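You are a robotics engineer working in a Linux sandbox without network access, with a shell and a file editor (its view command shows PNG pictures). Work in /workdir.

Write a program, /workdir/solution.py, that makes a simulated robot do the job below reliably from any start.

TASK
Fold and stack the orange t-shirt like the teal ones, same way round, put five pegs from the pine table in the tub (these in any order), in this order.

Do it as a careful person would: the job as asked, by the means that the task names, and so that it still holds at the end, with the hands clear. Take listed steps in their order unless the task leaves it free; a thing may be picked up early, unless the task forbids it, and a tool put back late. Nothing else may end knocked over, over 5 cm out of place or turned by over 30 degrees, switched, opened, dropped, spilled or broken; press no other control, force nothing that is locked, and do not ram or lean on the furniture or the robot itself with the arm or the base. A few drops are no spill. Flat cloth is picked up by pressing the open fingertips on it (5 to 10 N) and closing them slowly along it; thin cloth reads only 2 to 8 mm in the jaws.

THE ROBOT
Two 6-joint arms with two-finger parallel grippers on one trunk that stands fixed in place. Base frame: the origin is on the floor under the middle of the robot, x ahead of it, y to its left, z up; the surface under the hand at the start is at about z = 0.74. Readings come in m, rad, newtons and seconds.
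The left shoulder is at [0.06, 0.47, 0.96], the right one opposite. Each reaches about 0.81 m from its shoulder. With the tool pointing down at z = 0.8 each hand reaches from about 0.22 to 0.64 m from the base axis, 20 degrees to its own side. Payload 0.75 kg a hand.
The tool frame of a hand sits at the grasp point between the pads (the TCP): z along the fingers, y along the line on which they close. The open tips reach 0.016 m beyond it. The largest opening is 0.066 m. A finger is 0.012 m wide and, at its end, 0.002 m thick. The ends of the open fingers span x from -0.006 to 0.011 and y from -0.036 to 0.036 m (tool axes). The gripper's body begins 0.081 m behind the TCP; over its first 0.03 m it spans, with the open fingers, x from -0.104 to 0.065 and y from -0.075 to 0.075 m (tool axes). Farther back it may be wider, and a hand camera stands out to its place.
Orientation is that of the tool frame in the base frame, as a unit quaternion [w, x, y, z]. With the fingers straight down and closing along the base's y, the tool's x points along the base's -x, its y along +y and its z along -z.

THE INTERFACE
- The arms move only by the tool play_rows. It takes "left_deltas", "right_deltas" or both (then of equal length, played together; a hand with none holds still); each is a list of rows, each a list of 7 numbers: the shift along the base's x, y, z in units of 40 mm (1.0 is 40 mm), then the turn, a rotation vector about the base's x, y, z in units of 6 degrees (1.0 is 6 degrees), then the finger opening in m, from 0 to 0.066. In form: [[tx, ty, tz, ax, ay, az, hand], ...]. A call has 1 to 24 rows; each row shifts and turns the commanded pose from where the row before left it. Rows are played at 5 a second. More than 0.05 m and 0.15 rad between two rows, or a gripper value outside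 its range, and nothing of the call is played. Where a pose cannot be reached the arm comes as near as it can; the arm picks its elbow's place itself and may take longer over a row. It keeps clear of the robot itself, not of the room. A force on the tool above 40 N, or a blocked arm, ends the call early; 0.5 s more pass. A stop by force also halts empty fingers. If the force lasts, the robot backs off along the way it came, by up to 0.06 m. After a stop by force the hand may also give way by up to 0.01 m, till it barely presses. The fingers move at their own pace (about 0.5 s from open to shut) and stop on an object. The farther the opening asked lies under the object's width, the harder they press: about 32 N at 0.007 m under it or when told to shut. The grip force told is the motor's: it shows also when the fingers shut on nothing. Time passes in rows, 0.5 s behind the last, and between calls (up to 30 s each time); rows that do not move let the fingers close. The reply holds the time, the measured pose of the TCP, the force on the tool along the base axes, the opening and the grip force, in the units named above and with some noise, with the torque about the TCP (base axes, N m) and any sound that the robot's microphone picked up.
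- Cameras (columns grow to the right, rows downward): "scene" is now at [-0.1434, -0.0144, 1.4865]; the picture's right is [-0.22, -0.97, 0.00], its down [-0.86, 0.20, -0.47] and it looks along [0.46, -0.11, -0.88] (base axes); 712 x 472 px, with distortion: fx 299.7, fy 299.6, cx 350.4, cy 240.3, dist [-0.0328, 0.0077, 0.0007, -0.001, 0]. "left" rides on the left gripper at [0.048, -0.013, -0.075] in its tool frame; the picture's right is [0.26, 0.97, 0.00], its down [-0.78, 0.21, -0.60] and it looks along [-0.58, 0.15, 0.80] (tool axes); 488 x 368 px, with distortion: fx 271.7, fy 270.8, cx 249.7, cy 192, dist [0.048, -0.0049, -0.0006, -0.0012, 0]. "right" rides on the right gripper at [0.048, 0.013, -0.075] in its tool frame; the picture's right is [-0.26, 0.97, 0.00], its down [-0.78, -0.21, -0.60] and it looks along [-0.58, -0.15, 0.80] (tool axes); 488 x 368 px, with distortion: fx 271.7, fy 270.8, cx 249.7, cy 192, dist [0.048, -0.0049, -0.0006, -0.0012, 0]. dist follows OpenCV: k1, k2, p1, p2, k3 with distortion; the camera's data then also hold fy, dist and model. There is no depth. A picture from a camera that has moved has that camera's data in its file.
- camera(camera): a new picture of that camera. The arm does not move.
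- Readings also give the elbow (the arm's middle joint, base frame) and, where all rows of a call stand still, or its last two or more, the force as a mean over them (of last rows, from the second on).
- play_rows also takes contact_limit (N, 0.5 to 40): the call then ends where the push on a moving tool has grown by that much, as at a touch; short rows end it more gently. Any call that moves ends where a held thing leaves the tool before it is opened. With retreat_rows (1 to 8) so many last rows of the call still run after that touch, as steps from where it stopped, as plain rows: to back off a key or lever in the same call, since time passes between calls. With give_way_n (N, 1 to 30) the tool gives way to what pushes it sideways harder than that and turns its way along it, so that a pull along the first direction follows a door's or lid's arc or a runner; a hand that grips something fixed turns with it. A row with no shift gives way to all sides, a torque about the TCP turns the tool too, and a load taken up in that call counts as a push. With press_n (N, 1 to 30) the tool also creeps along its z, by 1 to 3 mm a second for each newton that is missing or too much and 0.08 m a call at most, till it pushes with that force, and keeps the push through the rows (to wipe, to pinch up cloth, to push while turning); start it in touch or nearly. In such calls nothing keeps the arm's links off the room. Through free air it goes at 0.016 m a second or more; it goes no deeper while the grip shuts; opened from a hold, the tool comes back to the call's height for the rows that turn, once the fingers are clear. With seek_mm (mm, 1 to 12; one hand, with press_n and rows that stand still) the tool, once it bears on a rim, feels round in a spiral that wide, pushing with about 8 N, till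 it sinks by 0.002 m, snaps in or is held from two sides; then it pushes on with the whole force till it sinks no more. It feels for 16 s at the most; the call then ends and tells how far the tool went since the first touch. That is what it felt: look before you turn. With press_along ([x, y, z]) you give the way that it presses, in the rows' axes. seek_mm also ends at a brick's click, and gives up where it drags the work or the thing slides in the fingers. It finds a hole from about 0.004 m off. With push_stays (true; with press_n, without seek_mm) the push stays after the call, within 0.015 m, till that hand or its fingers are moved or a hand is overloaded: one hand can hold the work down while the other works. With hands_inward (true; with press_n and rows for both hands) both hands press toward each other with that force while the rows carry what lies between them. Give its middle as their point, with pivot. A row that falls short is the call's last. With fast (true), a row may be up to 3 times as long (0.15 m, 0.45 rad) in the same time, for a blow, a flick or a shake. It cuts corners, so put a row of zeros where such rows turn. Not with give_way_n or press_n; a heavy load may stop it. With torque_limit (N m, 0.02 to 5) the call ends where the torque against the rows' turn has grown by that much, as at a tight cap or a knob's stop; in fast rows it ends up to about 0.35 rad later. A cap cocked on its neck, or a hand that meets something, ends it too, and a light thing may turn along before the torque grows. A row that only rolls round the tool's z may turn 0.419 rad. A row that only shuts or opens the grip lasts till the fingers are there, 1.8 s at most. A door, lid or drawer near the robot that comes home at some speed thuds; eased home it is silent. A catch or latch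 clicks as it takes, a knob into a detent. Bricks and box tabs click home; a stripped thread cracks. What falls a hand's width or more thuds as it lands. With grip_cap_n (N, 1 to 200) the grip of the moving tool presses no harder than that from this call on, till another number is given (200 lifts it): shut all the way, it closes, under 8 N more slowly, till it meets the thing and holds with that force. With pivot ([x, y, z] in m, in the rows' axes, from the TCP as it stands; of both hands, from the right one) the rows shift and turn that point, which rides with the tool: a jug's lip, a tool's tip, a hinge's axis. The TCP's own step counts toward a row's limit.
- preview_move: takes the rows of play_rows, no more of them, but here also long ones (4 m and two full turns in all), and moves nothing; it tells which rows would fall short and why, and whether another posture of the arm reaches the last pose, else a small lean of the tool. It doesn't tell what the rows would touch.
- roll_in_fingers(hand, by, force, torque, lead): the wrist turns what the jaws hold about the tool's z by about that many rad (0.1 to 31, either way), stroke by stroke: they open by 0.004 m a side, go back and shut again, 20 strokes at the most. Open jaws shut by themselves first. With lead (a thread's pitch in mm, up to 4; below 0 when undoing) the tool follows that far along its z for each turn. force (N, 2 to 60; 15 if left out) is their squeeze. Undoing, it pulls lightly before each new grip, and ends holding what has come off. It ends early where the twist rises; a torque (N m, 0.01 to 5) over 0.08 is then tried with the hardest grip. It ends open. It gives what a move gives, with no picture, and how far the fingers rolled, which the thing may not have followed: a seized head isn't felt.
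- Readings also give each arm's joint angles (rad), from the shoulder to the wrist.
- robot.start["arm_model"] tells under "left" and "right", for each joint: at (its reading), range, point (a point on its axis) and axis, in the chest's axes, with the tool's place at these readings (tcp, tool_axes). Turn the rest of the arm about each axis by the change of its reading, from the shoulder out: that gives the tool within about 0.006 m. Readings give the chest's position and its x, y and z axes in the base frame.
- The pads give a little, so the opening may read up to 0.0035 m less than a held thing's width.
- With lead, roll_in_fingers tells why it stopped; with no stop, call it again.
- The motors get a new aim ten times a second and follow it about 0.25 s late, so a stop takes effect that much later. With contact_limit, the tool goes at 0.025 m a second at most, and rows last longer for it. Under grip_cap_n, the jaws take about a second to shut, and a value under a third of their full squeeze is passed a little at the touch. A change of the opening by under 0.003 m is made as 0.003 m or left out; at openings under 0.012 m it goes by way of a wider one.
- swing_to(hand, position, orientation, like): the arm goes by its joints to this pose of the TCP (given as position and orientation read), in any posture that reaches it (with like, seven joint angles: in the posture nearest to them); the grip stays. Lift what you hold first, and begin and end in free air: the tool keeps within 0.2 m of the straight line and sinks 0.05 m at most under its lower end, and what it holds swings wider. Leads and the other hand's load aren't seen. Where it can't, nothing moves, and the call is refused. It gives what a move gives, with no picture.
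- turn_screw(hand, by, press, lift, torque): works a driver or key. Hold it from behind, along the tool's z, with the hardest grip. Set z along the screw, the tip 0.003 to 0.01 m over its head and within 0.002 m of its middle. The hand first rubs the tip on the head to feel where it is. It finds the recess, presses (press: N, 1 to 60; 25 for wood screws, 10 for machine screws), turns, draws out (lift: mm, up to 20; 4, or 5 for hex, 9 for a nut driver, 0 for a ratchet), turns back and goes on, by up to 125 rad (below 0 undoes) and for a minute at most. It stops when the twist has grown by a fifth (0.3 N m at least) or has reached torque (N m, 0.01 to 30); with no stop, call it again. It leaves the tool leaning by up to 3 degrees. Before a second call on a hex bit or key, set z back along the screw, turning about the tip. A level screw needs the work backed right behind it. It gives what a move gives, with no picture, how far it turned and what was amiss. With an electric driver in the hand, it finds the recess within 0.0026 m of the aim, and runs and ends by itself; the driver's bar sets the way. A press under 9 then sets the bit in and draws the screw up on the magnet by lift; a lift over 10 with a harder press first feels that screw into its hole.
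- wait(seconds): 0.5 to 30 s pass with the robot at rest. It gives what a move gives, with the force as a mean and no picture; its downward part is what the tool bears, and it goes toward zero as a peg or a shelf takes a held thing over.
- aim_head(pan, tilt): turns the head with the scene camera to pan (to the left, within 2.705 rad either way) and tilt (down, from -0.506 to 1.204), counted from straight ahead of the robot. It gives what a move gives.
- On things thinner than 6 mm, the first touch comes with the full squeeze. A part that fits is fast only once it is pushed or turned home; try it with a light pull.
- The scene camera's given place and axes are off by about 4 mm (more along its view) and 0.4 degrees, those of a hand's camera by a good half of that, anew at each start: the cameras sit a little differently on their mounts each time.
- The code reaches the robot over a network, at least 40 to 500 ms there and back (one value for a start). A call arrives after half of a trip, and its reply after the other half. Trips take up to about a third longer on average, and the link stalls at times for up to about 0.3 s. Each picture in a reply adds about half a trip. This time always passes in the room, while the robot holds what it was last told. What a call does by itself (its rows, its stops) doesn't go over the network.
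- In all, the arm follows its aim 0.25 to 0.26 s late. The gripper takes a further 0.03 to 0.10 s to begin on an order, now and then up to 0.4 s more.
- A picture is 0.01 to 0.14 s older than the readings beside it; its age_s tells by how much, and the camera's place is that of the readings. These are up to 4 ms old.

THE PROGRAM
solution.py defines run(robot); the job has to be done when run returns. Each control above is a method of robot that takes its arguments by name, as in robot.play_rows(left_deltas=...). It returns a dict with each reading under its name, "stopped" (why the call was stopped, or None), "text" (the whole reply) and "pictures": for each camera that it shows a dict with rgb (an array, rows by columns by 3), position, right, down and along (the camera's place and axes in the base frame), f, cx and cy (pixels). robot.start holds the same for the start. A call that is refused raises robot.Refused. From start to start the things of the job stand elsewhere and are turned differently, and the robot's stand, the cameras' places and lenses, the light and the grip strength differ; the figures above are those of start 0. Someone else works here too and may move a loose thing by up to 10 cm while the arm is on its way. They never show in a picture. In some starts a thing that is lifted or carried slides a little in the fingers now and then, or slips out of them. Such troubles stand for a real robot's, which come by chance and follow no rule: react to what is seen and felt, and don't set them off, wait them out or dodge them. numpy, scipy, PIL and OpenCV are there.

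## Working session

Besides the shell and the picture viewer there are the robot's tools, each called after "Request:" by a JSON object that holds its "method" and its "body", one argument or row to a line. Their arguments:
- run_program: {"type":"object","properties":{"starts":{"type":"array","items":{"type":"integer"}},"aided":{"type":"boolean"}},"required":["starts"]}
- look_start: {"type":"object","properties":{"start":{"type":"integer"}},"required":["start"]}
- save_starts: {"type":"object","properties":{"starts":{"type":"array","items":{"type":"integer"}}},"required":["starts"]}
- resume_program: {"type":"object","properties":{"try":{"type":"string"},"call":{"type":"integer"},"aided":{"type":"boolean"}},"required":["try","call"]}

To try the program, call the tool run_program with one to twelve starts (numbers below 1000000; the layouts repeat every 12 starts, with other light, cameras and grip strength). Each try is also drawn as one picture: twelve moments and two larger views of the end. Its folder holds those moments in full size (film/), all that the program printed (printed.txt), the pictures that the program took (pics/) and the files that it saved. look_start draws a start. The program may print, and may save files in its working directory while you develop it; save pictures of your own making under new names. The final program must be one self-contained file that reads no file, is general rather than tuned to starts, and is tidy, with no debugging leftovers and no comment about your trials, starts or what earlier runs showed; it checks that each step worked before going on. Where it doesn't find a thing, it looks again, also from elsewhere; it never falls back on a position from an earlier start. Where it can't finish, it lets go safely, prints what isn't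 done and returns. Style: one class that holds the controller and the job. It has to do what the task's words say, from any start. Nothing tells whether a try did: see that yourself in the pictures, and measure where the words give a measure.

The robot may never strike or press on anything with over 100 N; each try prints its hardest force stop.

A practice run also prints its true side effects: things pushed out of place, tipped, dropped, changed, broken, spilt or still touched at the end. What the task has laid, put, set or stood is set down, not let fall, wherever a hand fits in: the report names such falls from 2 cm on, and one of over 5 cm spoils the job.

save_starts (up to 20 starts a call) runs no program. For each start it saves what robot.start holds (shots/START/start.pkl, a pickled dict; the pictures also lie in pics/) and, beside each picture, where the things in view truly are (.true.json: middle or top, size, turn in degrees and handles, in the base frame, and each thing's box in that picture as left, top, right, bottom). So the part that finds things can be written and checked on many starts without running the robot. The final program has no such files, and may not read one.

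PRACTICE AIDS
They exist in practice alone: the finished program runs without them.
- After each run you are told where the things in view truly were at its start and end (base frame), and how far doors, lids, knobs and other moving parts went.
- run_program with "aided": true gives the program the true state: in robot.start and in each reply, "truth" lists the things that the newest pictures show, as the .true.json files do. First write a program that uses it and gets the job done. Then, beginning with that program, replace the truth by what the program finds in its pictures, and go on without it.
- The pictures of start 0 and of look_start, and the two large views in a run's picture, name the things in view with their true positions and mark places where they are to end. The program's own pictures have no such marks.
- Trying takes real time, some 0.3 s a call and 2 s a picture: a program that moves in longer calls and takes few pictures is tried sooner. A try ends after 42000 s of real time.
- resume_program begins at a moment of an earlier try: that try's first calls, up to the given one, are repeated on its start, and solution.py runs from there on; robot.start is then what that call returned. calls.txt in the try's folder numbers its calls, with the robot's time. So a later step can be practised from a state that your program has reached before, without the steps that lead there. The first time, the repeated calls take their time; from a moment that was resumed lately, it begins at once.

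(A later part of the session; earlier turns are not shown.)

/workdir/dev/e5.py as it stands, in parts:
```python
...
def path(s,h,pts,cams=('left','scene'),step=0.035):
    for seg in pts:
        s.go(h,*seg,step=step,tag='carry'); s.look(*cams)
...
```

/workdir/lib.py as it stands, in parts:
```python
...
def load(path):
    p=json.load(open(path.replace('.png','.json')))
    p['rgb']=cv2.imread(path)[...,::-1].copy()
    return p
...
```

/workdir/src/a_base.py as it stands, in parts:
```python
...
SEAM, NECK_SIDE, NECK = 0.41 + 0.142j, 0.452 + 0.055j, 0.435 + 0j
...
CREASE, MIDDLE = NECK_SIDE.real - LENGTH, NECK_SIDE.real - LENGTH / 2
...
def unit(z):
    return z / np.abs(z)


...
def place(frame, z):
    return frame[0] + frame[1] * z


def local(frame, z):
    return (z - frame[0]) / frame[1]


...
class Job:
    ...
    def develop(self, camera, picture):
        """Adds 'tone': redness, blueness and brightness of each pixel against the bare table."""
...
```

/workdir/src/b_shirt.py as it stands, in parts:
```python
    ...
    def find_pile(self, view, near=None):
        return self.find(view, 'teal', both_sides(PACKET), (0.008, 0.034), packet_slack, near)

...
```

View /workdir/runs/013_start7/film.png

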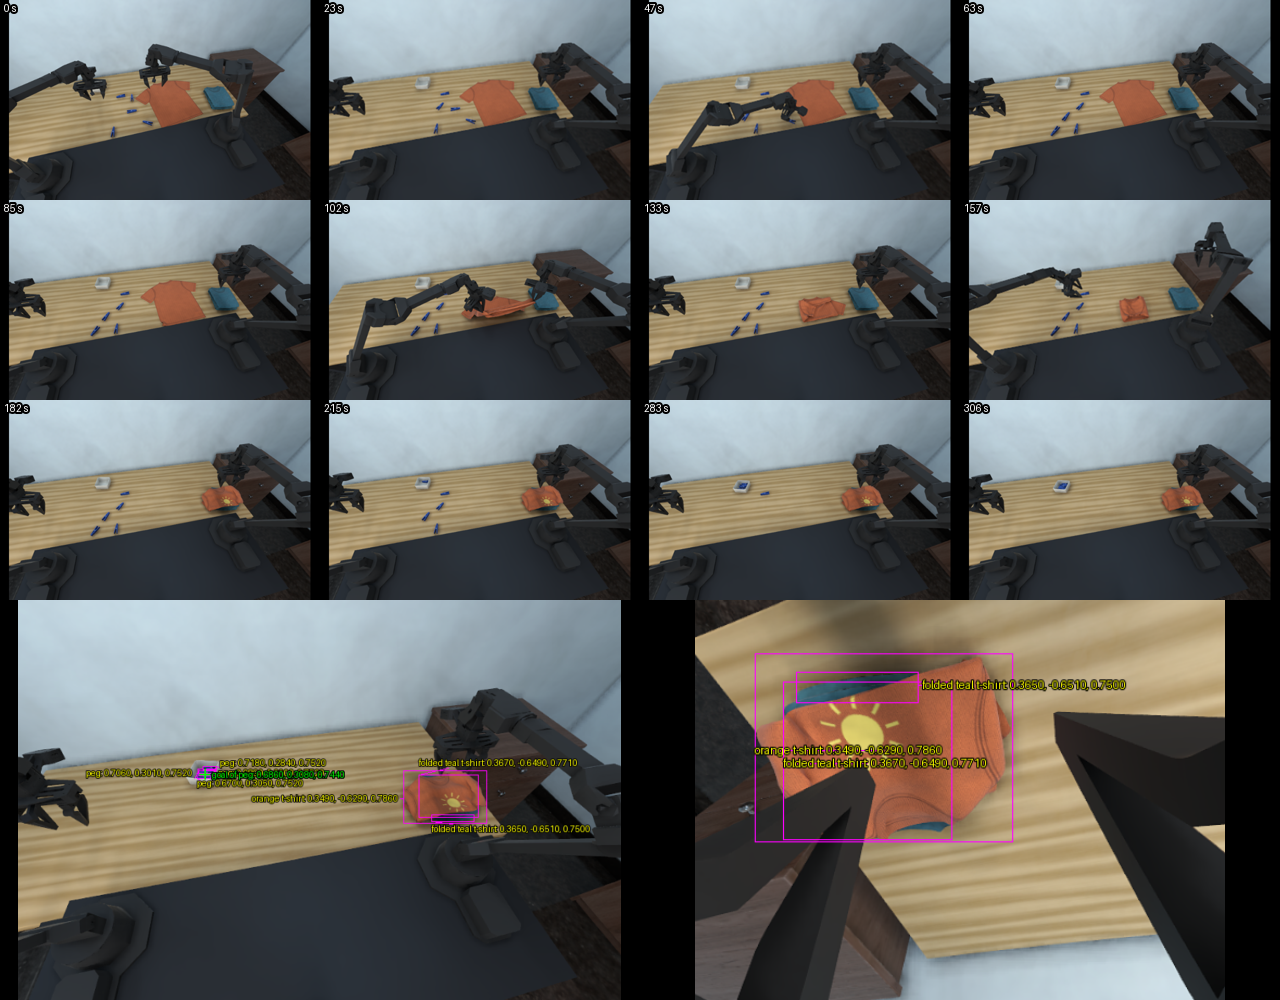

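View /workdir/start0/pics/000_scene.png

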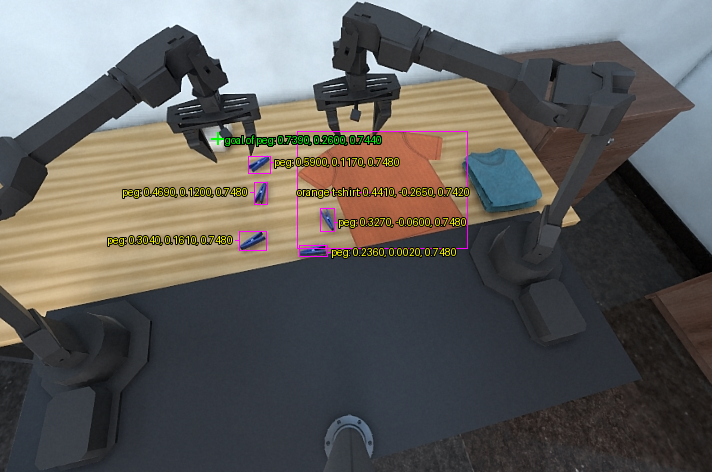

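```bash
cd /workdir; for s in 0 1 2 3 4 6 7 8 9 10 11; do echo == $s $(head -1 runs/013_start$s/log.txt | cut -c1-150); grep -E "SHIRT (top|mid|halved|packet)|SNAP (top|mid)" runs/013_start$s/log.txt | cut -c4-200; grep -B1 -E "SHIRT (halved|packet)" runs/013_start$s/log.txt | grep FIND | cut -c4-; done; grep -n "fold_side(frame" -B3 dev/b_shirt_S.py | tail -12
```

```text
== 0 0 {'path': 'brush'}
SNAP top 46 (0.044,-0.270)@6.1
SHIRT top own (0.148,-0.153,0.226) (0.155,0.153,0.194) (0.334,0.259,0.002) (0.328,-0.240,0.003) neck (0.422,0.008,0.002) top 0.241 mid (0.259,0.008,0.072)
SNAP mid 50 (0.028,-0.258)@5.4
SHIRT mid own (0.334,-0.150,0.070) (0.283,0.136,0.059) (0.355,0.256,0.001) (0.327,-0.242,0.002) neck (0.435,0.001,0.002) top 0.083 mid (0.302,0.010,0.015)
SHIRT halved own (0.425,-0.135,0.017) (0.331,0.123,0.019) (0.352,0.241,0.001) (0.352,-0.256,0.002) neck (0.446,-0.006,0.002) top 0.035 mid (0.327,-0.006,0.006)
SHIRT packet own (0.423,-0.059,0.025) (0.344,0.076,0.011) (0.352,-0.013,0.024) (0.385,0.057,0.032) neck (0.449,-0.007,0.002) top 0.061 mid (0.336,0.011,0.016)
FIND #58 scene orange (0.016,-0.225)@2.1 mid (0.353,-0.213) [-8.0, -7.0, 0.0, 0.0] 0.85 0.9
FIND #79 scene orange (0.011,-0.236)@3.1 mid (0.348,-0.218) [-1.0, -3.0, 10.0, -23.0] 0.78 0.84
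== 1 1 {'diag': np.float64(0.2617993877991494), 'hin': (0.004-0.008j), 'yaw': np.float64(0.5235987755982988), 'path': 'low'}
SNAP top 78 (0.044,-0.230)@1.9
SHIRT top own (0.117,-0.192,0.002) (0.152,0.138,0.002) (0.472,0.210,0.001) (0.455,-0.294,0.002) neck (0.551,-0.045,0.002) top 0.018 mid (0.351,-0.038,0.002)
SNAP mid 81 (0.159,-0.256)@-0.0
SHIRT mid own (0.008,-0.162,0.002) (0.032,0.169,0.002) (0.349,0.252,0.001) (0.349,-0.253,0.002) neck (0.437,0.000,0.002) top 0.018 mid (0.237,0.000,0.002)
SHIRT halved own (0.000,-0.158,0.002) (0.017,0.171,0.002) (0.345,0.253,0.001) (0.341,-0.252,0.002) neck (0.431,0.000,0.002) top 0.016 mid (0.230,0.002,0.002)
SHIRT packet own (0.186,-0.053,0.008) (0.212,0.072,0.012) (0.553,-0.006,0.016) (0.533,0.036,0.016) neck (0.616,0.001,0.002) top 0.035 mid (0.417,-0.001,0.008)
FIND #88 scene orange (0.165,-0.260)@0.4 mid (0.503,-0.257) [0.0, 0.0, 0.0, 0.0] 0.97 0.7
FIND #121 scene orange (-0.013,-0.266)@1.9 mid (0.324,-0.254) [0.0, 0.0, -15.0, -7.0] 0.78 0.53
== 2 2 {'yaw': 0, 'hw': 0.042, 'path': 'land'}
SNAP top 56 (0.047,-0.166)@6.0
SHIRT top own (0.137,-0.137,0.231) (0.151,0.147,0.219) (0.361,0.220,0.002) (0.294,-0.270,0.010) neck (0.412,-0.039,0.002) top 0.245 mid (0.250,-0.013,0.069)
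SNAP mid 60 (0.024,-0.148)@-1.7
SHIRT mid own (0.329,-0.145,0.082) (0.337,0.148,0.074) (0.352,0.251,0.002) (0.348,-0.245,0.009) neck (0.436,-0.000,0.002) top 0.098 mid (0.315,0.001,0.016)
SHIRT halved own (0.389,-0.148,0.025) (0.396,0.147,0.017) (0.361,0.250,0.002) (0.357,-0.245,0.010) neck (0.444,0.002,0.002) top 0.032 mid (0.337,0.002,0.005)
SHIRT packet own (0.406,-0.068,0.013) (0.428,0.063,0.009) (0.355,0.007,0.013) (0.357,0.040,0.038) neck (0.450,-0.011,0.002) top 0.045 mid (0.345,0.001,0.015)
FIND #68 scene orange (0.016,-0.147)@-1.8 mid (0.354,-0.157) [-12.0, 1.0, 0.0, 0.0] 0.82 0.92
FIND #101 scene orange (0.009,-0.153)@1.0 mid (0.347,-0.147) [-16.0, -6.0, -3.0, -1.0] 0.76 0.89
== 3 3 {'diag': np.float64(0.4363323129985824), 'hin': (0.004-0.008j), 'yaw': np.float64(1.0471975511965976), 'taut': 0.006, 'path': 'brush'}
SNAP top 43 (0.048,-0.221)@6.8
SHIRT top own (0.139,-0.169,0.225) (0.131,0.161,0.218) (0.331,0.236,0.002) (0.315,-0.247,0.001) neck (0.404,-0.016,0.002) top 0.236 mid (0.241,-0.007,0.069)
SNAP mid 47 (0.016,-0.226)@4.9
SHIRT mid own (0.318,-0.162,0.088) (0.324,0.152,0.075) (0.357,0.251,0.002) (0.355,-0.235,0.002) neck (0.437,-0.000,0.002) top 0.096 mid (0.311,0.003,0.017)
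SHIRT halved own (0.391,-0.161,0.029) (0.389,0.135,0.030) (0.354,0.247,0.002) (0.361,-0.242,0.002) neck (0.441,-0.004,0.002) top 0.030 mid (0.329,-0.004,0.006)
SHIRT packet own (0.421,-0.066,0.027) (0.418,0.071,0.017) (0.372,-0.021,0.017) (0.352,0.049,0.027) neck (0.448,-0.003,0.002) top 0.046 mid (0.338,0.005,0.014)
FIND #55 scene orange (0.012,-0.215)@3.6 mid (0.349,-0.193) [-5.0, -1.0, 0.0, 0.0] 0.86 0.86
FIND #80 scene orange (0.003,-0.209)@3.9 mid (0.340,-0.187) [-7.0, -0.0, 8.0, -5.0] 0.89 0.94
== 4 4 {'path': 'low'}
SNAP top 29 (0.047,-0.110)@5.7
SHIRT top own (0.096,0.029,-0.027) (0.148,0.169,0.209) (0.317,0.319,0.001) (0.406,-0.161,0.003) neck (0.462,0.099,0.002) top 0.231 mid (0.288,0.082,0.042)
SNAP mid 33 (0.077,-0.087)@16.2
SHIRT mid own (0.080,0.035,-0.022) (0.296,0.152,0.070) (0.343,0.249,0.001) (0.325,-0.240,0.003) neck (0.437,0.000,0.002) top 0.088 mid (0.286,0.033,0.010)
SHIRT halved own (0.094,0.057,0.010) (0.340,0.145,0.033) (0.340,0.252,0.001) (0.333,-0.235,0.003) neck (0.441,0.007,0.002) top 0.044 mid (0.297,0.037,0.008)
FIND #41 scene orange (0.071,-0.076)@13.8 mid (0.399,0.004) [-26.0, 5.0, 0.0, 0.0] 0.86 0.59
== 6 6 {'diag': np.float64(0.4363323129985824), 'hin': (0.004-0.008j), 'yaw': np.float64(1.0471975511965976), 'taut': 0.006, 'path': 'land', 'tL': 0.05, 't
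SNAP top 13 (0.050,-0.229)@8.7
SHIRT top own (0.137,-0.175,0.217) (0.146,0.149,0.202) (0.338,0.223,0.002) (0.360,-0.245,0.023) neck (0.414,-0.026,0.002) top 0.235 mid (0.253,-0.019,0.072)
SNAP mid 17 (0.035,-0.278)@11.5
SHIRT mid own (0.317,-0.161,0.080) (0.307,0.141,0.074) (0.336,0.250,0.002) (0.363,-0.210,0.032) neck (0.434,0.004,0.002) top 0.092 mid (0.304,-0.001,0.018)
SHIRT halved own (0.389,-0.168,0.019) (0.363,0.134,0.017) (0.343,0.247,0.002) (0.359,-0.213,0.032) neck (0.436,-0.001,0.002) top 0.043 mid (0.324,-0.004,0.007)
SHIRT packet own (0.406,-0.174,0.022) (0.394,0.057,0.013) (0.346,-0.041,0.018) (0.383,-0.186,0.022) neck (0.442,-0.011,0.002) top 0.046 mid (0.332,-0.038,0.010)
FIND #25 scene orange (0.034,-0.285)@13.0 mid (0.363,-0.209) [-12.0, 0.0, 0.0, 0.0] 0.76 0.66
FIND #62 scene orange (0.022,-0.265)@12.5 mid (0.351,-0.192) [-18.0, 8.0, -7.0, 8.0] 0.83 0.66
== 7 7 {'yaw': 0, 'hw': 0.042, 'path': 'brush', 'tL': 0.05, 'tw': 0.064}
SNAP top 72 (0.043,-0.272)@6.4
SHIRT top own (0.140,-0.159,0.220) (0.166,0.153,0.215) (0.348,0.239,0.002) (0.289,-0.254,0.002) neck (0.409,-0.018,0.002) top 0.241 mid (0.253,-0.001,0.077)
SNAP mid 76 (0.015,-0.241)@-0.3
SHIRT mid own (0.329,-0.157,0.072) (0.314,0.149,0.082) (0.347,0.251,0.001) (0.331,-0.244,0.002) neck (0.434,0.002,0.002) top 0.110 mid (0.317,0.008,0.020)
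SHIRT halved own (0.401,-0.159,0.006) (0.369,0.141,0.010) (0.354,0.246,0.001) (0.358,-0.249,0.001) neck (0.450,-0.001,0.002) top 0.031 mid (0.346,-0.001,0.006)
SHIRT packet own (0.420,-0.038,0.026) (0.379,0.060,0.021) (0.372,-0.012,0.017) (0.378,0.035,0.033) neck (0.455,-0.003,0.002) top 0.046 mid (0.354,0.002,0.014)
FIND #84 scene orange (-0.000,-0.221)@-2.8 mid (0.337,-0.237) [-26.0, 2.0, 0.0, 0.0] 0.7 0.81
FIND #108 scene orange (-0.007,-0.203)@-5.2 mid (0.329,-0.234) [-27.0, 8.0, 7.0, 5.0] 0.77 0.85
== 8 8 {'diag': np.float64(0.4363323129985824), 'hin': (0.004-0.008j), 'yaw': np.float64(1.0471975511965976), 'taut': 0.006, 'path': 'low', 'tL': 0.05, 'tw
SNAP top 45 (0.043,-0.271)@6.5
SHIRT top own (0.143,-0.169,0.220) (0.149,0.150,0.217) (0.305,0.254,0.001) (0.258,-0.237,0.002) neck (0.378,0.002,0.002) top 0.248 mid (0.229,0.010,0.083)
SNAP mid 49 (-0.019,-0.235)@1.0
SHIRT mid own (0.322,-0.163,0.079) (0.281,0.142,0.058) (0.346,0.248,0.001) (0.335,-0.246,0.002) neck (0.437,-0.000,0.002) top 0.092 mid (0.308,0.005,0.019)
SHIRT halved own (0.399,-0.130,0.023) (0.312,0.152,0.016) (0.340,0.255,0.001) (0.341,-0.244,0.002) neck (0.432,0.007,0.002) top 0.029 mid (0.318,0.012,0.005)
SHIRT packet own (0.437,-0.056,0.024) (0.331,0.064,0.014) (0.348,-0.038,0.015) (0.361,0.013,0.032) neck (0.437,0.001,0.002) top 0.045 mid (0.326,-0.003,0.014)
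FIND #57 scene orange (-0.014,-0.223)@-1.1 mid (0.323,-0.230) [0.0, 0.0, 0.0, 0.0] 0.88 0.64
FIND #80 scene orange (-0.021,-0.193)@-3.5 mid (0.316,-0.213) [0.0, 0.0, -8.0, 13.0] 0.85 0.65
== 9 9 {'path': 'land', 'tL': 0.05, 'tw': 0.064}
== 10 10 {'diag': np.float64(0.2617993877991494), 'hin': (0.004-0.008j), 'yaw': np.float64(0.5235987755982988), 'path': 'brush', 'tL': 0.05, 'tw': 0.064}
== 11 11 {'yaw': 0, 'hw': 0.042, 'path': 'low', 'tL': 0.05, 'tw': 0.064}
SNAP top 31 (0.047,-0.259)@6.0
SHIRT top own (0.136,-0.150,0.218) (0.129,0.145,0.246) (0.288,0.261,0.001) (0.280,-0.232,0.002) neck (0.380,0.016,0.002) top 0.266 mid (0.223,0.015,0.075)
SNAP mid 35 (-0.011,-0.242)@5.0
SHIRT mid own (0.326,-0.150,0.072) (0.324,0.152,0.073) (0.346,0.250,0.001) (0.341,-0.250,0.002) neck (0.437,0.000,0.002) top 0.096 mid (0.315,0.004,0.015)
SHIRT halved own (0.385,-0.154,0.017) (0.374,0.152,0.014) (0.348,0.249,0.001) (0.354,-0.252,0.002) neck (0.442,0.001,0.002) top 0.030 mid (0.332,0.001,0.006)
SHIRT packet own (0.398,-0.033,0.014) (0.406,0.059,0.014) (0.360,-0.027,0.021) (0.361,0.031,0.028) neck (0.447,-0.004,0.002) top 0.041 mid (0.339,0.003,0.014)
FIND #43 scene orange (-0.017,-0.229)@3.0 mid (0.320,-0.211) [-3.0, 5.0, 0.0, 0.0] 0.88 0.64
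FIND #66 scene orange (-0.026,-0.225)@3.7 mid (0.311,-0.203) [0.0, 0.0, 4.0, -3.0] 0.87 0.73
263-                frame = self.find_shirt(self.survey(), done[:-1])[0]
264-                self.note('slid', frame)
265-            for _ in range(3):
266:                if self.fold_side(frame, side):
```

```bash
cd /workdir; head -c 1200 runs/007_start8/printed.txt; echo; cat > /tmp/cl.py <<'E'
import sys; sys.path.insert(0,'/workdir')
from lib import *
exec(open('src/a_base.py').read())
for i in range(12):
    T=[]
    for c in ('scene','right','left'):
        T+=json.load(open(f'shots/{i}/pics/000_{c}.true.json'))['things']
    s=[t for t in T if t['name'].startswith('orange')][0]; p=[t for t in T if t['name'].startswith('folded')]
    c=[complex(*q[:2]) for q in s['own_corners']]; d=unit(c[2]-c[3])*-1j; fr=(complex(*s['neck'][:2])-d*0.435,d)
    p=max(p,key=lambda t:t['centre'][2]); pd=np.exp(1j*np.radians(p['yaw']+90)); pd*=np.sign(pd.real); pc=complex(*p['centre'][:2])
    L=[local(fr,pc+pd*z) for z in (-0.1145+0.0945j,0.1145+0.0945j)]
    pegs={tuple(t['centre'][:2]) for t in T if t['name']=='peg'}
    tub=[t for t in T if 'tub' in t['name']]
    print(i,f'shirt {fr[0]:.3f} @{np.degrees(np.angle(d)):.1f} pile {pc:.3f} @{np.degrees(np.angle(pd)):.0f} near-left {L[0]:.3f} far-left {L[1]:.3f} drag {place(fr,NECK).real-0.46:.2f}', 'tub', tub and tub[0]['centre'][:2], 'pegs', [f'{local(fr,complex(*q)):.2f}' for q in pegs if local(fr,complex(*q)).imag<0.36])
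E
python3 /tmp/cl.py; python3 -c "
import json
for t in json.load(open('/workdir/shots/0/pics/000_scene.true.json'))['things'][:9]: print(t)"
```

```text
{'name': 'orange t-shirt', 'centre': [0.441, -0.265, 0.742], 'corners': [[0.228, -0.454, 0.742], [0.582, -0.504, 0.743], [0.529, -0.001, 0.743], [0.193, -0.123, 0.742]], 'top_z': 0.747, 'own_corners': [[0.228, -0.454, 0.742], [0.193, -0.123, 0.742], [0.529, -0.001, 0.743], [0.582, -0.504, 0.743]], 'lies_open': 1.0, 'neck': [0.643, -0.243, 0.742], 'box': [297, 131, 467, 248]}
{'name': 'peg', 'centre': [0.304, 0.161, 0.748], 'size': [0.072, 0.022, 0.016], 'yaw': 112.0, 'tilt': 0, 'foot_top_z': [0.74, 0.756], 'box': [239, 231, 266, 250]}
{'name': 'peg tub', 'top': [0.739, 0.26, 0.744], 'size': [0.104, 0.104], 'yaw': 75.0}
{'name': 'peg', 'centre': [0.327, -0.06, 0.748], 'size': [0.072, 0.022, 0.016], 'yaw': -169.0, 'tilt': 0, 'foot_top_z': [0.74, 0.756], 'box': [320, 208, 334, 231]}
{'name': 'peg', 'centre': [0.59, 0.117, 0.748], 'size': [0.072, 0.022, 0.016], 'yaw': -60.0, 'tilt': 0, 'foot_top_z': [0.74, 0.756], 'box': [248, 156, 270, 173]}
{'name': 'peg', 'centre': [0.236, 0.002, 0.748], 'size': [0.072, 0.022, 0.016], 'yaw': 89.0, 'tilt': 0, 'foot_top_z': [0.74, 0.756], 'box': [299, 245, 327, 256]}
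{'name': 'peg', 'centre': [0.469, 0.12, 0.748], 'size': [0.072, 0.022, 0.016], 'yaw': -23.0, 'tilt': 0, 'foot_top_z': [0.74, 0.756], 'box': [254, 182, 267, 204]}Traceback (most recent call last):
  File "/tmp/cl.py", line 10, in <module>
    p=max(p,key=lambda t:t['centre'][2]); pd=np.exp(1j*np.radians(p['yaw']+90)); pd*=np.sign(pd.real); pc=complex(*p['centre'][:2])
ValueError: max() iterable argument is empty
```

```bash
cd /workdir; for s in 0 1 2 3 4 6 7 8 9 10 11; do echo == $s; awk '/NOTE.*hem left/{p=1} /SNAP top/{p=0} p' runs/013_start$s/log.txt | grep -E "^(pinch|press)|PEEK|hem" | awk '/^press/{last[$4]=$0; next} /^pinch/ && $9 ~ /^o=[0-9]\./ {print "   " last[$4]; print; next} /hem left|PEEK/{printf "%s ", $0; if (/right/) print ""}' | cut -c1-130; done | head -150
```

```text
== 0
   NOTE #33 hem left up 0.025    PEEK #35 left orange (3.5,-7.5)    PEEK #36 right orange (2.0,-5.6) 
   press     #42 t=58 l tip=[0.24,-0.153,0.006] lag=[-2,6,-24] L=24 F=[6,-12,10] o=36.1 g=0 
pinch     #43 t=60 l tip=[0.24,-0.154,0.007] lag=[-3,7,-24] L=25 F=[0,0,10] o=2.3 g=29 
   press     #39 t=55 r tip=[0.239,-0.431,0.005] lag=[-1,-1,-2] L=16 F=[-1,0,15] o=35.7 g=0 
pinch     #43 t=60 r tip=[0.241,-0.43,0.005] lag=[-3,-1,-2] L=16 F=[-1,2,13] o=2.5 g=30 
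== 1
   NOTE #47 hem left up 0.035    PEEK #49 left orange (-7.5,-0.3)    PEEK #50 right orange (-13.4,-6.8) 
   press     #52 t=81 l tip=[0.253,-0.135,0.004] lag=[-4,-1,-14] L=17 F=[-6,20,12] o=35.6 g=0 
pinch     #55 t=84 l tip=[0.254,-0.136,0.003] lag=[-5,0,-13] L=17 F=[-6,20,12] o=0.0 g=18 
   press     #54 t=83 r tip=[0.246,-0.449,-0.0] lag=[-1,0,-2] L=15 F=[4,0,18] o=35.5 g=0 
pinch     #55 t=84 r tip=[0.246,-0.449,-0.0] lag=[-1,0,-2] L=15 F=[0,1,17] o=0.0 g=17 
   NOTE #59 hem left up 0.045    PEEK #61 left orange (7.6,1.9)    PEEK #62 right orange (-5.1,-2.8) 
   press     #64 t=102 l tip=[0.257,-0.129,0.004] lag=[-4,2,-16] L=16 F=[-6,19,13] o=35.6 g=0 
pinch     #65 t=103 l tip=[0.258,-0.131,0.003] lag=[-6,3,-15] L=16 F=[3,-7,10] o=0.0 g=18 
   press     #64 t=102 r tip=[0.252,-0.44,-0.0] lag=[1,0,-2] L=15 F=[-1,-2,22] o=35.3 g=0 
pinch     #65 t=103 r tip=[0.254,-0.439,-0.001] lag=[-1,-1,-2] L=15 F=[5,-1,19] o=2.5 g=23 
   NOTE #69 hem left up 0.045    PEEK #71 left orange (2.8,0.5)    PEEK #72 right orange (-5.1,-3.4) 
   press     #74 t=122 l tip=[0.253,-0.121,0.004] lag=[-5,0,-15] L=16 F=[-4,13,13] o=35.6 g=0 
pinch     #75 t=127 l tip=[0.253,-0.121,0.003] lag=[-6,1,-14] L=16 F=[-4,14,12] o=2.3 g=23 
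   press     #74 t=122 r tip=[0.252,-0.43,-0.001] lag=[0,-1,-3] L=15 F=[-1,0,22] o=34.6 g=0 
pinch     #75 t=127 r tip=[0.254,-0.43,-0.0] lag=[-2,0,-3] L=15 F=[-3,2,18] o=3.4 g=3 
== 2
   NOTE #47 hem left up 0.0    PEEK #49 left orange (6.3,-1.7)    PEEK #50 right orange (5.1,-5.0) 
   press     #52 t=74 l tip=[0.247,-0.007,0.009] lag=[2,4,-15] L=16 F=[-6,13,18] o=41.5 g=0 
pinch     #53 t=80 l tip=[0.251,-0.01,0.009] lag=[-1,6,-16] L=17 F=[-1,6,15] o=4.8 g=7 
   press     #52 t=74 r tip=[0.273,-0.293,0.002] lag=[6,1,-15] L=16 F=[-12,-6,19] o=41.5 g=0 
pinch     #53 t=80 r tip=[0.279,-0.29,0.002] lag=[0,-3,-15] L=16 F=[-3,1,16] o=4.1 g=8 
== 3
   NOTE #34 hem left up 0.0    PEEK #36 left orange (0.5,1.1)    PEEK #37 right orange (0.5,-0.9) 
   press     #38 t=58 l tip=[0.277,-0.044,0.006] lag=[-3,0,-19] L=17 F=[-8,15,17] o=35.0 g=0 
pinch     #40 t=65 l tip=[0.28,-0.046,0.006] lag=[-6,2,-19] L=17 F=[-4,11,15] o=3.0 g=7 
   press     #39 t=59 r tip=[0.313,-0.341,0.005] lag=[-3,-1,-15] L=16 F=[0,-1,19] o=35.3 g=0 
pinch     #40 t=65 r tip=[0.314,-0.34,0.005] lag=[-3,-1,-15] L=16 F=[-2,-1,19] o=3.0 g=10 
== 4
   NOTE #19 hem left up 0.02    PEEK #21 left orange (-5.8,-2.7)    PEEK #22 right orange (-6.0,12.1) 
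   press     #24 t=36 l tip=[0.236,0.05,0.008] lag=[-2,1,-15] L=17 F=[-6,14,21] o=34.9 g=0 
pinch     #26 t=42 l tip=[0.239,0.046,0.007] lag=[-5,5,-14] L=17 F=[2,2,17] o=2.6 g=22 
   press     #25 t=37 r tip=[0.244,-0.222,0.007] lag=[0,-1,-15] L=16 F=[-7,-7,17] o=34.9 g=0 
pinch     #26 t=42 r tip=[0.245,-0.222,0.007] lag=[-1,-1,-15] L=16 F=[-3,-2,12] o=1.3 g=2 
== 6
   NOTE #3 hem left up 0.02    PEEK #5 left orange (-7.3,0.7)    PEEK #6 right orange (-1.7,0.1) 
   press     #8 t=12 l tip=[0.254,-0.047,0.009] lag=[-4,1,-17] L=16 F=[-6,15,17] o=35.6 g=0 
pinch     #10 t=18 l tip=[0.257,-0.05,0.009] lag=[-7,3,-17] L=17 F=[1,1,15] o=3.2 g=6 
   press     #9 t=12 r tip=[0.286,-0.344,0.004] lag=[-2,-2,-12] L=16 F=[0,0,14] o=35.6 g=0 
pinch     #10 t=18 r tip=[0.286,-0.344,0.004] lag=[-2,-2,-12] L=16 F=[1,1,10] o=3.0 g=26 
== 7
   NOTE #47 hem left up 0.01    PEEK #49 left orange (5.7,-3.1)    PEEK #50 right orange (15.1,4.1) 
   press     #52 t=71 l tip=[0.231,-0.166,0.014] lag=[1,3,-18] L=35 F=[-12,24,16] o=41.6 g=0 
pinch     #55 t=78 l tip=[0.235,-0.167,0.015] lag=[-3,5,-19] L=35 F=[3,-7,12] o=4.0 g=3 
   press     #54 t=72 r tip=[0.274,-0.437,0.006] lag=[4,2,-9] L=16 F=[-7,-2,12] o=41.6 g=0 
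pinch     #55 t=78 r tip=[0.275,-0.437,0.006] lag=[3,2,-9] L=16 F=[-5,-2,3] o=0.0 g=25 
   NOTE #59 hem left up 0.02    PEEK #61 left orange (28.5,-0.9)    PEEK #62 right orange (17.2,15.8) 
   press     #68 t=97 l tip=[0.256,-0.154,0.014] lag=[-2,6,-23] L=32 F=[3,-4,9] o=41.9 g=0 
pinch     #69 t=99 l tip=[0.257,-0.156,0.014] lag=[-4,8,-23] L=33 F=[9,-17,9] o=3.4 g=32 
   press     #65 t=95 r tip=[0.255,-0.42,0.006] lag=[0,0,-3] L=16 F=[-4,-2,19] o=41.2 g=0 
pinch     #69 t=99 r tip=[0.257,-0.419,0.006] lag=[-2,-1,-2] L=16 F=[-1,0,12] o=2.0 g=29 
== 8
   NOTE #33 hem left up 0.03    PEEK #35 left orange (-9.7,10.7)    PEEK #36 right orange (-8.3,6.1) 
   press     #41 t=57 l tip=[0.246,-0.135,0.004] lag=[-1,-3,-10] L=20 F=[-8,22,12] o=35.8 g=0 
pinch     #42 t=59 l tip=[0.247,-0.137,0.004] lag=[-2,-1,-10] L=20 F=[5,-11,9] o=3.4 g=32 
   press     #39 t=56 r tip=[0.252,-0.438,0.003] lag=[-2,1,-11] L=15 F=[-2,-3,19] o=35.7 g=0 
pinch     #42 t=59 r tip=[0.253,-0.436,0.004] lag=[-3,0,-11] L=15 F=[-2,2,15] o=3.5 g=23 
== 9
   NOTE #3 hem left up 0.035    PEEK #5 left orange (15.4,6.8)    PEEK #6 right orange (14.7,-1.0) 
   press     #8 t=13 l tip=[0.255,0.067,0.003] lag=[-1,-1,-9] L=16 F=[-7,10,15] o=35.8 g=0 
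pinch     #9 t=18 l tip=[0.258,0.064,0.003] lag=[-4,3,-10] L=16 F=[-6,8,12] o=3.4 g=6 
   press     #8 t=13 r tip=[0.248,-0.233,0.002] lag=[2,3,-16] L=16 F=[-8,-9,19] o=35.3 g=0 
pinch     #9 t=18 r tip=[0.25,-0.23,0.002] lag=[0,1,-15] L=16 F=[-5,-6,14] o=0.0 g=24 
   NOTE #13 hem left up 0.045    PEEK #15 left orange (29.8,2.7)    PEEK #16 right orange (25.6,2.5) 
   press     #18 t=34 l tip=[0.271,0.063,0.003] lag=[0,1,-8] L=16 F=[-8,10,15] o=35.6 g=0 
pinch     #19 t=36 l tip=[0.274,0.061,0.003] lag=[-3,4,-9] L=16 F=[-4,5,12] o=3.1 g=33 
   press     #18 t=34 r tip=[0.257,-0.23,0.002] lag=[5,5,-15] L=16 F=[-9,-8,17] o=35.6 g=0 
pinch     #19 t=36 r tip=[0.259,-0.227,0.002] lag=[3,2,-15] L=16 F=[-8,-4,14] o=0.0 g=22 
   NOTE #23 hem left up 0.045    PEEK #25 left orange (0.2,-3.6)    PEEK #26 right orange (30.6,0.4) 
   press     #28 t=52 l tip=[0.233,0.062,0.003] lag=[2,0,-8] L=16 F=[-7,10,17] o=35.6 g=0 
pinch     #29 t=53 l tip=[0.237,0.059,0.003] lag=[-1,3,-9] L=16 F=[-2,2,13] o=2.8 g=33 
   press     #28 t=52 r tip=[0.259,-0.227,0.002] lag=[6,4,-13] L=16 F=[-9,-8,16] o=35.6 g=0 
pinch     #29 t=53 r tip=[0.261,-0.225,0.002] lag=[4,3,-12] L=16 F=[-7,-5,13] o=0.0 g=26 
== 10
   NOTE #3 hem left up 0.0    PEEK #5 left orange (-1.1,1.0)    PEEK #6 right orange (-5.9,0.9) 
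   press     #8 t=12 l tip=[0.261,-0.045,0.001] lag=[-2,0,-11] L=16 F=[-3,8,13] o=35.7 g=0 
pinch     #10 t=15 l tip=[0.261,-0.046,-0.0] lag=[-2,1,-10] L=16 F=[-1,7,12] o=0.0 g=21 
   press     #9 t=13 r tip=[0.291,-0.348,0.003] lag=[-2,0,-15] L=16 F=[0,-2,14] o=35.6 g=0 
pinch     #10 t=15 r tip=[0.29,-0.348,0.004] lag=[-2,0,-15] L=16 F=[-2,-2,11] o=2.5 g=26 
   NOTE #14 hem left up 0.02    PEEK #16 left orange (14.6,4.3)    PEEK #17 right orange (0.6,8.1) 
   press     #19 t=30 l tip=[0.275,-0.041,0.001] lag=[2,-1,-9] L=16 F=[-7,14,11] o=35.7 g=0 
pinch     #21 t=32 l tip=[0.276,-0.041,-0.0] lag=[1,-1,-7] L=16 F=[-6,11,9] o=0.0 g=21 
   press     #20 t=31 r tip=[0.271,-0.342,0.004] lag=[4,2,-14] L=16 F=[-8,-2,14] o=35.0 g=0 
pinch     #21 t=32 r tip=[0.272,-0.342,0.004] lag=[3,2,-14] L=16 F=[-8,-2,8] o=2.7 g=28 
   NOTE #25 hem left up 0.025    PEEK #27 left orange (16.4,2.9)    PEEK #28 right orange (3.3,8.6) 
   press     #30 t=48 l tip=[0.277,-0.036,0.001] lag=[1,-3,-9] L=16 F=[-7,15,12] o=35.7 g=0 
pinch     #32 t=50 l tip=[0.278,-0.037,-0.001] lag=[0,-2,-8] L=16 F=[-7,15,10] o=0.0 g=21 
   press     #31 t=48 r tip=[0.258,-0.337,0.004] lag=[4,0,-15] L=16 F=[-12,-2,15] o=35.1 g=0 
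pinch     #32 t=50 r tip=[0.261,-0.337,0.004] lag=[0,0,-15] L=16 F=[-3,-3,12] o=3.7 g=27 
== 11
   NOTE #19 hem left up 0.0    PEEK #21 left orange (4.1,10.5)    PEEK #22 right orange (0.2,-3.1) 
   press     #27 t=34 l tip=[0.271,-0.085,-0.0] lag=[-1,-1,-11] L=16 F=[-5,10,11] o=41.8 g=0 
pinch     #28 t=40 l tip=[0.272,-0.087,-0.001] lag=[-1,1,-11] L=16 F=[1,-2,9] o=4.8 g=3 
   press     #27 t=34 r tip=[0.296,-0.381,0.005] lag=[-1,-1,-12] L=16 F=[2,0,12] o=41.9 g=0 
pinch     #28 t=40 r tip=[0.296,-0.381,0.005] lag=[-1,-1,-12] L=16 F=[0,1,10] o=5.0 g=4 
```

```bash
cd /workdir; grep -h "PILE" runs/01[23]_start*/log.txt | head -30; python3 - <<'E'
import json,glob
print({t['name'] for f in glob.glob('/workdir/shots/*/pics/*.true.json') for t in json.load(open(f))['things']})
E
cat > /tmp/cl.py <<'E'
import sys; sys.path.insert(0,'/workdir')
from lib import *
exec(open('src/a_base.py').read()+open('src/b_shirt.py').read())
class R: pass
for i in range(12):
    T=[]
    for c in ('scene','right','left'):
        T+=json.load(open(f'shots/{i}/pics/000_{c}.true.json'))['things']
    s=[t for t in T if t['name'].startswith('orange')][0]
    c=[complex(*q[:2]) for q in s['own_corners']]; d=unit(c[2]-c[3])*-1j; fr=(complex(*s['neck'][:2])-d*0.435,d)
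    r=R(); r.start=pickle.load(open(f'shots/{i}/start.pkl','rb')); j=Job(r); p,_,cov,m=j.find_pile(j.develop('scene',r.start['pictures']['scene']))
    pd=p[1]; pc=place(p,MIDDLE)
    L=[local(fr,pc+pd*z) for z in (-0.1145+0.0945j,0.1145+0.0945j)]
    pegs={tuple(t['centre'][:2]) for t in T if t['name']=='peg'}
    tub=[t for t in T if 'tub' in t['name']]
    print(i,f'shirt {fr[0]:.3f} @{np.degrees(np.angle(d)):.1f} pile {pc:.3f} @{np.degrees(np.angle(pd)):.0f} ({m:.2f}) near-left {L[0]:.3f} far-left {L[1]:.3f} drag {place(fr,NECK).real-0.46:.2f}', 'tub', tub and tub[0]['top'][:2], 'pegs', [f'{local(fr,complex(*q)):.2f}' for q in pegs if local(fr,complex(*q)).imag<0.36])
E
python3 /tmp/cl.py
```

```text
   PILE [0.356, -0.616, 0.771] 0.0
   PILE [0.355, -0.613, 0.75] -3.0
   PILE [0.363, -0.667, 0.771] 10.0
   PILE [0.36, -0.643, 0.75] 7.0
   PILE [0.376, -0.568, 0.771] 5.0
   PILE [0.375, -0.559, 0.75] 1.0
   PILE [0.41, -0.588, 0.771] 14.0
   PILE [0.408, -0.579, 0.75] 12.0
   PILE [0.356, -0.616, 0.771] 0.0
   PILE [0.355, -0.613, 0.75] -3.0
   PILE [0.374, -0.501, 0.771] 4.0
   PILE [0.374, -0.496, 0.75] 1.0
   PILE [0.492, -0.535, 0.771] -9.0
   PILE [0.49, -0.536, 0.75] -12.0
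   PILE [0.335, -0.398, 0.771] -3.0
   PILE [0.334, -0.393, 0.75] -5.0
   PILE [0.368, -0.522, 0.771] -4.0
   PILE [0.367, -0.523, 0.75] -6.0
   PILE [0.367, -0.65, 0.771] -6.0
   PILE [0.365, -0.651, 0.75] -9.0
   PILE [0.362, -0.637, 0.771] 19.0
   PILE [0.359, -0.627, 0.75] 16.0
   PILE [0.408, -0.443, 0.771] 12.0
   PILE [0.408, -0.434, 0.75] 9.0
   PILE [0.356, -0.616, 0.771] 0.0
   PILE [0.355, -0.613, 0.75] -3.0
   PILE [0.359, -0.674, 0.771] -3.0
   PILE [0.361, -0.648, 0.75] 5.0
   PILE [0.41, -0.588, 0.771] 14.0
   PILE [0.408, -0.579, 0.75] 12.0
{'tub', 'peg', 'peg tub', 'orange t-shirt', 'folded teal t-shirt'}
0 shirt 0.210-0.289j @6.0 pile 0.348-0.609j @-1 (0.82) near-left 0.002-0.225j far-left 0.229-0.254j drag 0.18 tub [0.739, 0.26] pegs ['0.14+0.22j', '0.06+0.29j']
1 shirt 0.210-0.289j @6.0 pile 0.364-0.661j @8 (0.82) near-left -0.003-0.295j far-left 0.226-0.288j drag 0.18 tub [0.699, 0.211] pegs ['0.16+0.24j', '0.29+0.30j', '0.19+0.33j']
2 shirt 0.242-0.144j @5.7 pile 0.365-0.502j @3 (0.87) near-left -0.023-0.268j far-left 0.206-0.280j drag 0.22 tub [0.597, 0.313] pegs ['0.28+0.28j', '0.05+0.28j', '0.15+0.32j']
3 shirt 0.275-0.195j @6.8 pile 0.487-0.532j @-11 (0.42) near-left 0.090-0.236j far-left 0.308-0.306j drag 0.25 tub [0.693, 0.413] pegs ['0.04+0.26j', '0.12+0.30j', '0.41+0.29j']
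4 shirt 0.210-0.089j @6.0 pile 0.341-0.402j @-4 (0.63) near-left -0.000-0.212j far-left 0.226-0.252j drag 0.18 tub [0.696, 0.247] pegs ['0.26+0.27j']
5 shirt 0.198-0.182j @3.5 pile 0.370-0.526j @-5 (0.74) near-left 0.052-0.243j far-left 0.278-0.279j drag 0.17 tub [0.572, 0.384] pegs ['0.39+0.30j', '0.11+0.28j', '0.52+0.32j']
6 shirt 0.240-0.201j @8.7 pile 0.343-0.498j @0 (0.65) near-left -0.042-0.199j far-left 0.185-0.232j drag 0.21 tub [0.754, 0.379] pegs ['0.27+0.31j', '0.16+0.34j']
7 shirt 0.226-0.302j @9.0 pile 0.354-0.646j @-8 (0.81) near-left -0.010-0.237j far-left 0.209-0.302j drag 0.20 tub [0.727, 0.302] pegs ['0.09+0.24j', '0.36+0.28j', '0.23+0.32j']
8 shirt 0.210-0.289j @6.0 pile 0.368-0.644j @17 (0.87) near-left -0.011-0.298j far-left 0.214-0.256j drag 0.18 tub [0.687, 0.298] pegs ['0.17+0.28j', '0.30+0.32j', '0.40+0.31j', '0.19+0.36j']
9 shirt 0.210-0.089j @6.0 pile 0.394-0.441j @10 (0.45) near-left 0.026-0.282j far-left 0.255-0.268j drag 0.18 tub [0.485, 0.381] pegs ['0.11+0.34j', '0.30+0.31j', '0.45+0.29j']
10 shirt 0.257-0.198j @5.9 pile 0.372-0.568j @2 (0.73) near-left -0.032-0.278j far-left 0.196-0.293j drag 0.23 tub [0.745, 0.326] pegs ['0.38+0.31j']
11 shirt 0.260-0.239j @6.0 pile 0.406-0.593j @12 (0.69) near-left -0.017-0.286j far-left 0.210-0.261j drag 0.23 tub [0.721, 0.288] pegs ['0.32+0.34j', '0.07+0.27j']
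```

```bash
cd /workdir; grep -B2 -h "passed its limit" runs/01[23]_start{0,1,2,3,4,6,7,8,9,10,11}/log.txt 2>/dev/null | cut -c1-260 | head -60; echo; awk '/scene tub/{p=1} p' runs/013_start7/log.txt | cut -c1-150 | head -50
```

```text
pinch     #37 t=52 l tip=[0.235,-0.141,0.017] lag=[1,2,4] L=22 F=[-8,19,5] o=35.9 g=0 
pinch     #37 t=52 r tip=[0.238,-0.431,0.031] lag=[3,-1,-10] L=16 F=[-3,1,7] o=35.9 g=0 
press     #38 t=54 l tip=[0.237,-0.147,0.006] lag=[0,0,0] L=23 F=[13,-27,1] o=35.7 g=0 stopped in row 3 (right hand): the force on the tool passed its limit at 40 N (the readings are from after the stop); the commanded pose is now the measured one
press     #38 t=54 r tip=[0.238,-0.432,0.005] lag=[0,0,0] L=16 F=[0,-2,8] o=35.5 g=0 stopped in row 3 (right hand): the force on the tool passed its limit at 40 N (the readings are from after the stop); the commanded pose is now the measured one
--
   PEEK #39 right orange (3.5,28.3)
pinch     #40 t=54 r tip=[0.409,-0.393,0.033] lag=[2,0,-12] L=1 F=[-8,0,14] o=35.6 g=0 
press     #41 t=55 r tip=[0.414,-0.39,0.032] lag=[0,0,0] L=2 F=[4,2,1] o=35.4 g=0 stopped in row 3 (right hand): the force on the tool passed its limit at 51 N (the readings are from after the stop); the commanded pose is now the measured one
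--
take_peg  #141 t=184 l tip=[0.467,0.14,0.058] lag=[-8,2,-26] L=2 F=[4,-2,6] o=50.0 g=0 
press     #142 t=186 l tip=[0.461,0.141,0.003] lag=[-8,2,-30] L=2 F=[9,-7,14] o=50.8 g=2 
take_peg  #143 t=187 l tip=[0.459,0.148,0.002] lag=[0,0,0] L=1 F=[3,-2,1] o=21.3 g=0 stopped in row 1 (left hand): the force on the tool passed its limit at 49 N (the readings are from after the stop); the commanded pose is now the measured one
--
pinch     #63 t=92 l tip=[0.252,-0.143,0.019] lag=[2,-4,2] L=30 F=[-16,30,4] o=41.9 g=0 
pinch     #63 t=92 r tip=[0.251,-0.422,0.03] lag=[5,2,-9] L=16 F=[-10,-2,6] o=41.9 g=0 
press     #64 t=94 l tip=[0.253,-0.148,0.014] lag=[0,0,0] L=31 F=[14,-26,0] o=41.8 g=0 stopped in row 3 (right hand): the force on the tool passed its limit at 40 N (the readings are from after the stop); the commanded pose is now the measured one
press     #64 t=94 r tip=[0.255,-0.42,0.006] lag=[0,0,0] L=16 F=[1,-3,6] o=41.4 g=0 stopped in row 3 (right hand): the force on the tool passed its limit at 40 N (the readings are from after the stop); the commanded pose is now the measured one
--
press     #57 t=89 l tip=[0.285,0.271,0.001] lag=[-1,1,-8] L=1 F=[-1,0,26] o=50.4 g=2 
press     #58 t=90 l tip=[0.285,0.272,0.001] lag=[0,1,-4] L=1 F=[-4,3,10] o=49.8 g=0 
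take_peg  #59 t=91 l tip=[0.281,0.277,0.0] lag=[0,0,0] L=1 F=[0,0,-2] o=29.4 g=0 stopped in row 1 (left hand): the force on the tool passed its limit at 53 N (the readings are from after the stop); the commanded pose is now the measured one
--
take_peg  #96 t=135 l tip=[0.289,0.244,0.039] lag=[-3,1,-7] L=1 F=[1,-2,7] o=49.8 g=0 
press     #97 t=137 l tip=[0.287,0.245,-0.0] lag=[-3,2,-8] L=1 F=[2,-2,8] o=49.9 g=1 
take_peg  #98 t=138 l tip=[0.277,0.257,-0.0] lag=[0,0,0] L=2 F=[-6,6,1] o=26.6 g=0 stopped in row 1 (left hand): the force on the tool passed its limit at 60 N (the readings are from after the stop); the commanded pose is now the measured one

   NOTE #133 scene tub 0.722+0.299j 0.77 0.92
take_peg  #134 t=185 l tip=[0.277,0.324,0.137] lag=[-3,5,-17] L=1 F=[-1,0,6] o=65.5 g=0 
take_peg  #135 t=186 l tip=[0.277,0.323,0.069] lag=[-3,5,-19] L=1 F=[2,-2,6] o=65.5 g=0 
   NOTE #136 peg 2 (3+1j)
take_peg  #137 t=187 l tip=[0.279,0.325,0.051] lag=[-2,5,-19] L=1 F=[3,-4,6] o=50.6 g=0 
press     #138 t=188 l tip=[0.279,0.328,0.001] lag=[-4,6,-21] L=1 F=[-1,0,28] o=50.2 g=0 
press     #139 t=189 l tip=[0.279,0.328,0.001] lag=[-4,6,-17] L=1 F=[-1,-2,11] o=50.6 g=0 
take_peg  #140 t=190 l tip=[0.279,0.328,0.001] lag=[-4,5,-17] L=1 F=[2,-3,5] o=0.0 g=25 
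take_peg  #141 t=191 l tip=[0.275,0.332,0.023] lag=[1,2,-9] L=1 F=[4,-3,-9] o=49.7 g=0 
take_peg  #142 t=192 l tip=[0.273,0.333,0.107] lag=[2,1,-7] L=1 F=[-2,2,-11] o=49.7 g=0 
park      #143 t=194 l tip=[0.263,0.473,0.286] lag=[-3,7,-6] L=2 F=[0,-1,-8] o=65.5 g=0 
park      #143 t=194 r tip=[0.261,-0.48,0.279] lag=[-1,0,1] L=2 F=[11,-1,6] o=65.9 g=0 
   NOTE #144 scene tub 0.722+0.299j 0.76 0.97
take_peg  #145 t=196 l tip=[0.289,0.386,0.138] lag=[-4,3,-18] L=1 F=[3,0,7] o=65.5 g=0 
take_peg  #146 t=197 l tip=[0.289,0.384,0.067] lag=[-4,5,-17] L=1 F=[4,-2,8] o=65.5 g=0 
   NOTE #147 peg 2 (3+2j)
take_peg  #148 t=198 l tip=[0.291,0.386,0.05] lag=[-2,6,-18] L=1 F=[3,-2,8] o=49.7 g=0 
press     #149 t=200 l tip=[0.289,0.389,0.001] lag=[-2,7,-20] L=1 F=[2,-3,19] o=49.7 g=0 
press     #150 t=201 l tip=[0.289,0.389,0.001] lag=[-2,7,-16] L=1 F=[2,-2,5] o=49.7 g=0 
take_peg  #151 t=202 l tip=[0.289,0.389,0.001] lag=[-2,7,-16] L=1 F=[4,-4,1] o=15.7 g=32 
take_peg  #152 t=203 l tip=[0.284,0.392,0.025] lag=[3,4,-10] L=1 F=[3,-3,-10] o=15.7 g=32 
take_peg  #153 t=204 l tip=[0.284,0.392,0.108] lag=[3,4,-8] L=1 F=[-2,-1,-11] o=15.7 g=32 
pegs      #154 t=207 l tip=[0.718,0.295,0.113] lag=[4,4,-3] L=28 F=[-28,7,-1] o=15.7 g=32 
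   NOTE #155 tub (11+50j) 0.35 0.00
set_peg   #156 t=208 l tip=[0.75,0.289,0.051] lag=[0,5,-11] L=38 F=[9,-3,4] o=15.7 g=32 
set_peg   #157 t=209 l tip=[0.748,0.29,0.04] lag=[0,0,0] L=38 F=[-1,1,-2] o=15.7 g=32 stopped in row 1 (left hand): the force on the tool changed by a
let_go    #158 t=210 l tip=[0.746,0.292,0.038] lag=[2,-2,1] L=37 F=[-21,6,0] o=27.5 g=0 
let_go    #159 t=211 l tip=[0.712,0.301,0.077] lag=[0,-1,10] L=36 F=[27,-7,-5] o=27.5 g=0 
park      #160 t=215 l tip=[0.27,0.476,0.3] lag=[-10,4,-20] L=2 F=[11,-2,6] o=65.5 g=0 
park      #160 t=215 r tip=[0.261,-0.48,0.279] lag=[-1,0,1] L=2 F=[-2,1,-2] o=65.9 g=0 
   NOTE #161 scene tub 0.722+0.299j 0.57 0.89
take_peg  #162 t=218 l tip=[0.269,0.192,0.142] lag=[0,-6,-22] L=2 F=[-7,10,0] o=65.5 g=0 
take_peg  #163 t=219 l tip=[0.272,0.186,0.077] lag=[-4,0,-27] L=1 F=[3,-3,6] o=65.5 g=0 
   NOTE #164 peg 2 (-4+2j)
take_peg  #165 t=220 l tip=[0.269,0.187,0.058] lag=[-4,1,-26] L=2 F=[4,-3,6] o=49.7 g=0 
press     #166 t=222 l tip=[0.266,0.186,0.002] lag=[-5,3,-29] L=1 F=[2,-2,19] o=48.8 g=0 
press     #167 t=222 l tip=[0.266,0.187,0.002] lag=[-5,3,-25] L=1 F=[3,-3,11] o=48.8 g=0 
take_peg  #168 t=224 l tip=[0.266,0.186,0.002] lag=[-5,3,-24] L=1 F=[4,-5,5] o=16.2 g=32 
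take_peg  #169 t=224 l tip=[0.262,0.192,0.02] lag=[-1,-3,-13] L=3 F=[6,-5,-8] o=16.2 g=32 
take_peg  #170 t=226 l tip=[0.262,0.193,0.109] lag=[-1,-3,-9] L=4 F=[-1,4,-8] o=16.2 g=32 
pegs      #171 t=229 l tip=[0.721,0.298,0.124] lag=[0,1,-14] L=29 F=[-30,8,-2] o=16.2 g=32 
   NOTE #172 tub (7+3j) 0.28 0.42
set_peg   #173 t=230 l tip=[0.735,0.298,0.058] lag=[-2,3,-18] L=30 F=[4,-2,4] o=16.2 g=32 
set_peg   #174 t=233 l tip=[0.733,0.302,0.014] lag=[-3,3,-20] L=30 F=[8,-4,5] o=16.2 g=32 
let_go    #175 t=234 l tip=[0.732,0.302,0.013] lag=[-2,3,-19] L=30 F=[-24,5,6] o=28.1 g=0 
let_go    #176 t=235 l tip=[0.698,0.311,0.037] lag=[3,1,9] L=28 F=[27,-6,-6] o=28.3 g=0 
park      #177 t=238 l tip=[0.269,0.478,0.302] lag=[-9,2,-22] L=2 F=[9,-2,6] o=66.1 g=0 
park      #177 t=238 r tip=[0.261,-0.48,0.279] lag=[-1,0,1] L=2 F=[-2,0,-3] o=65.9 g=0 
   NOTE #178 scene tub 0.694+0.305j 0.41 0.92
take_peg  #179 t=241 l tip=[0.379,0.262,0.141] lag=[-1,-4,-21] L=2 F=[-12,8,0] o=66.1 g=0 
```

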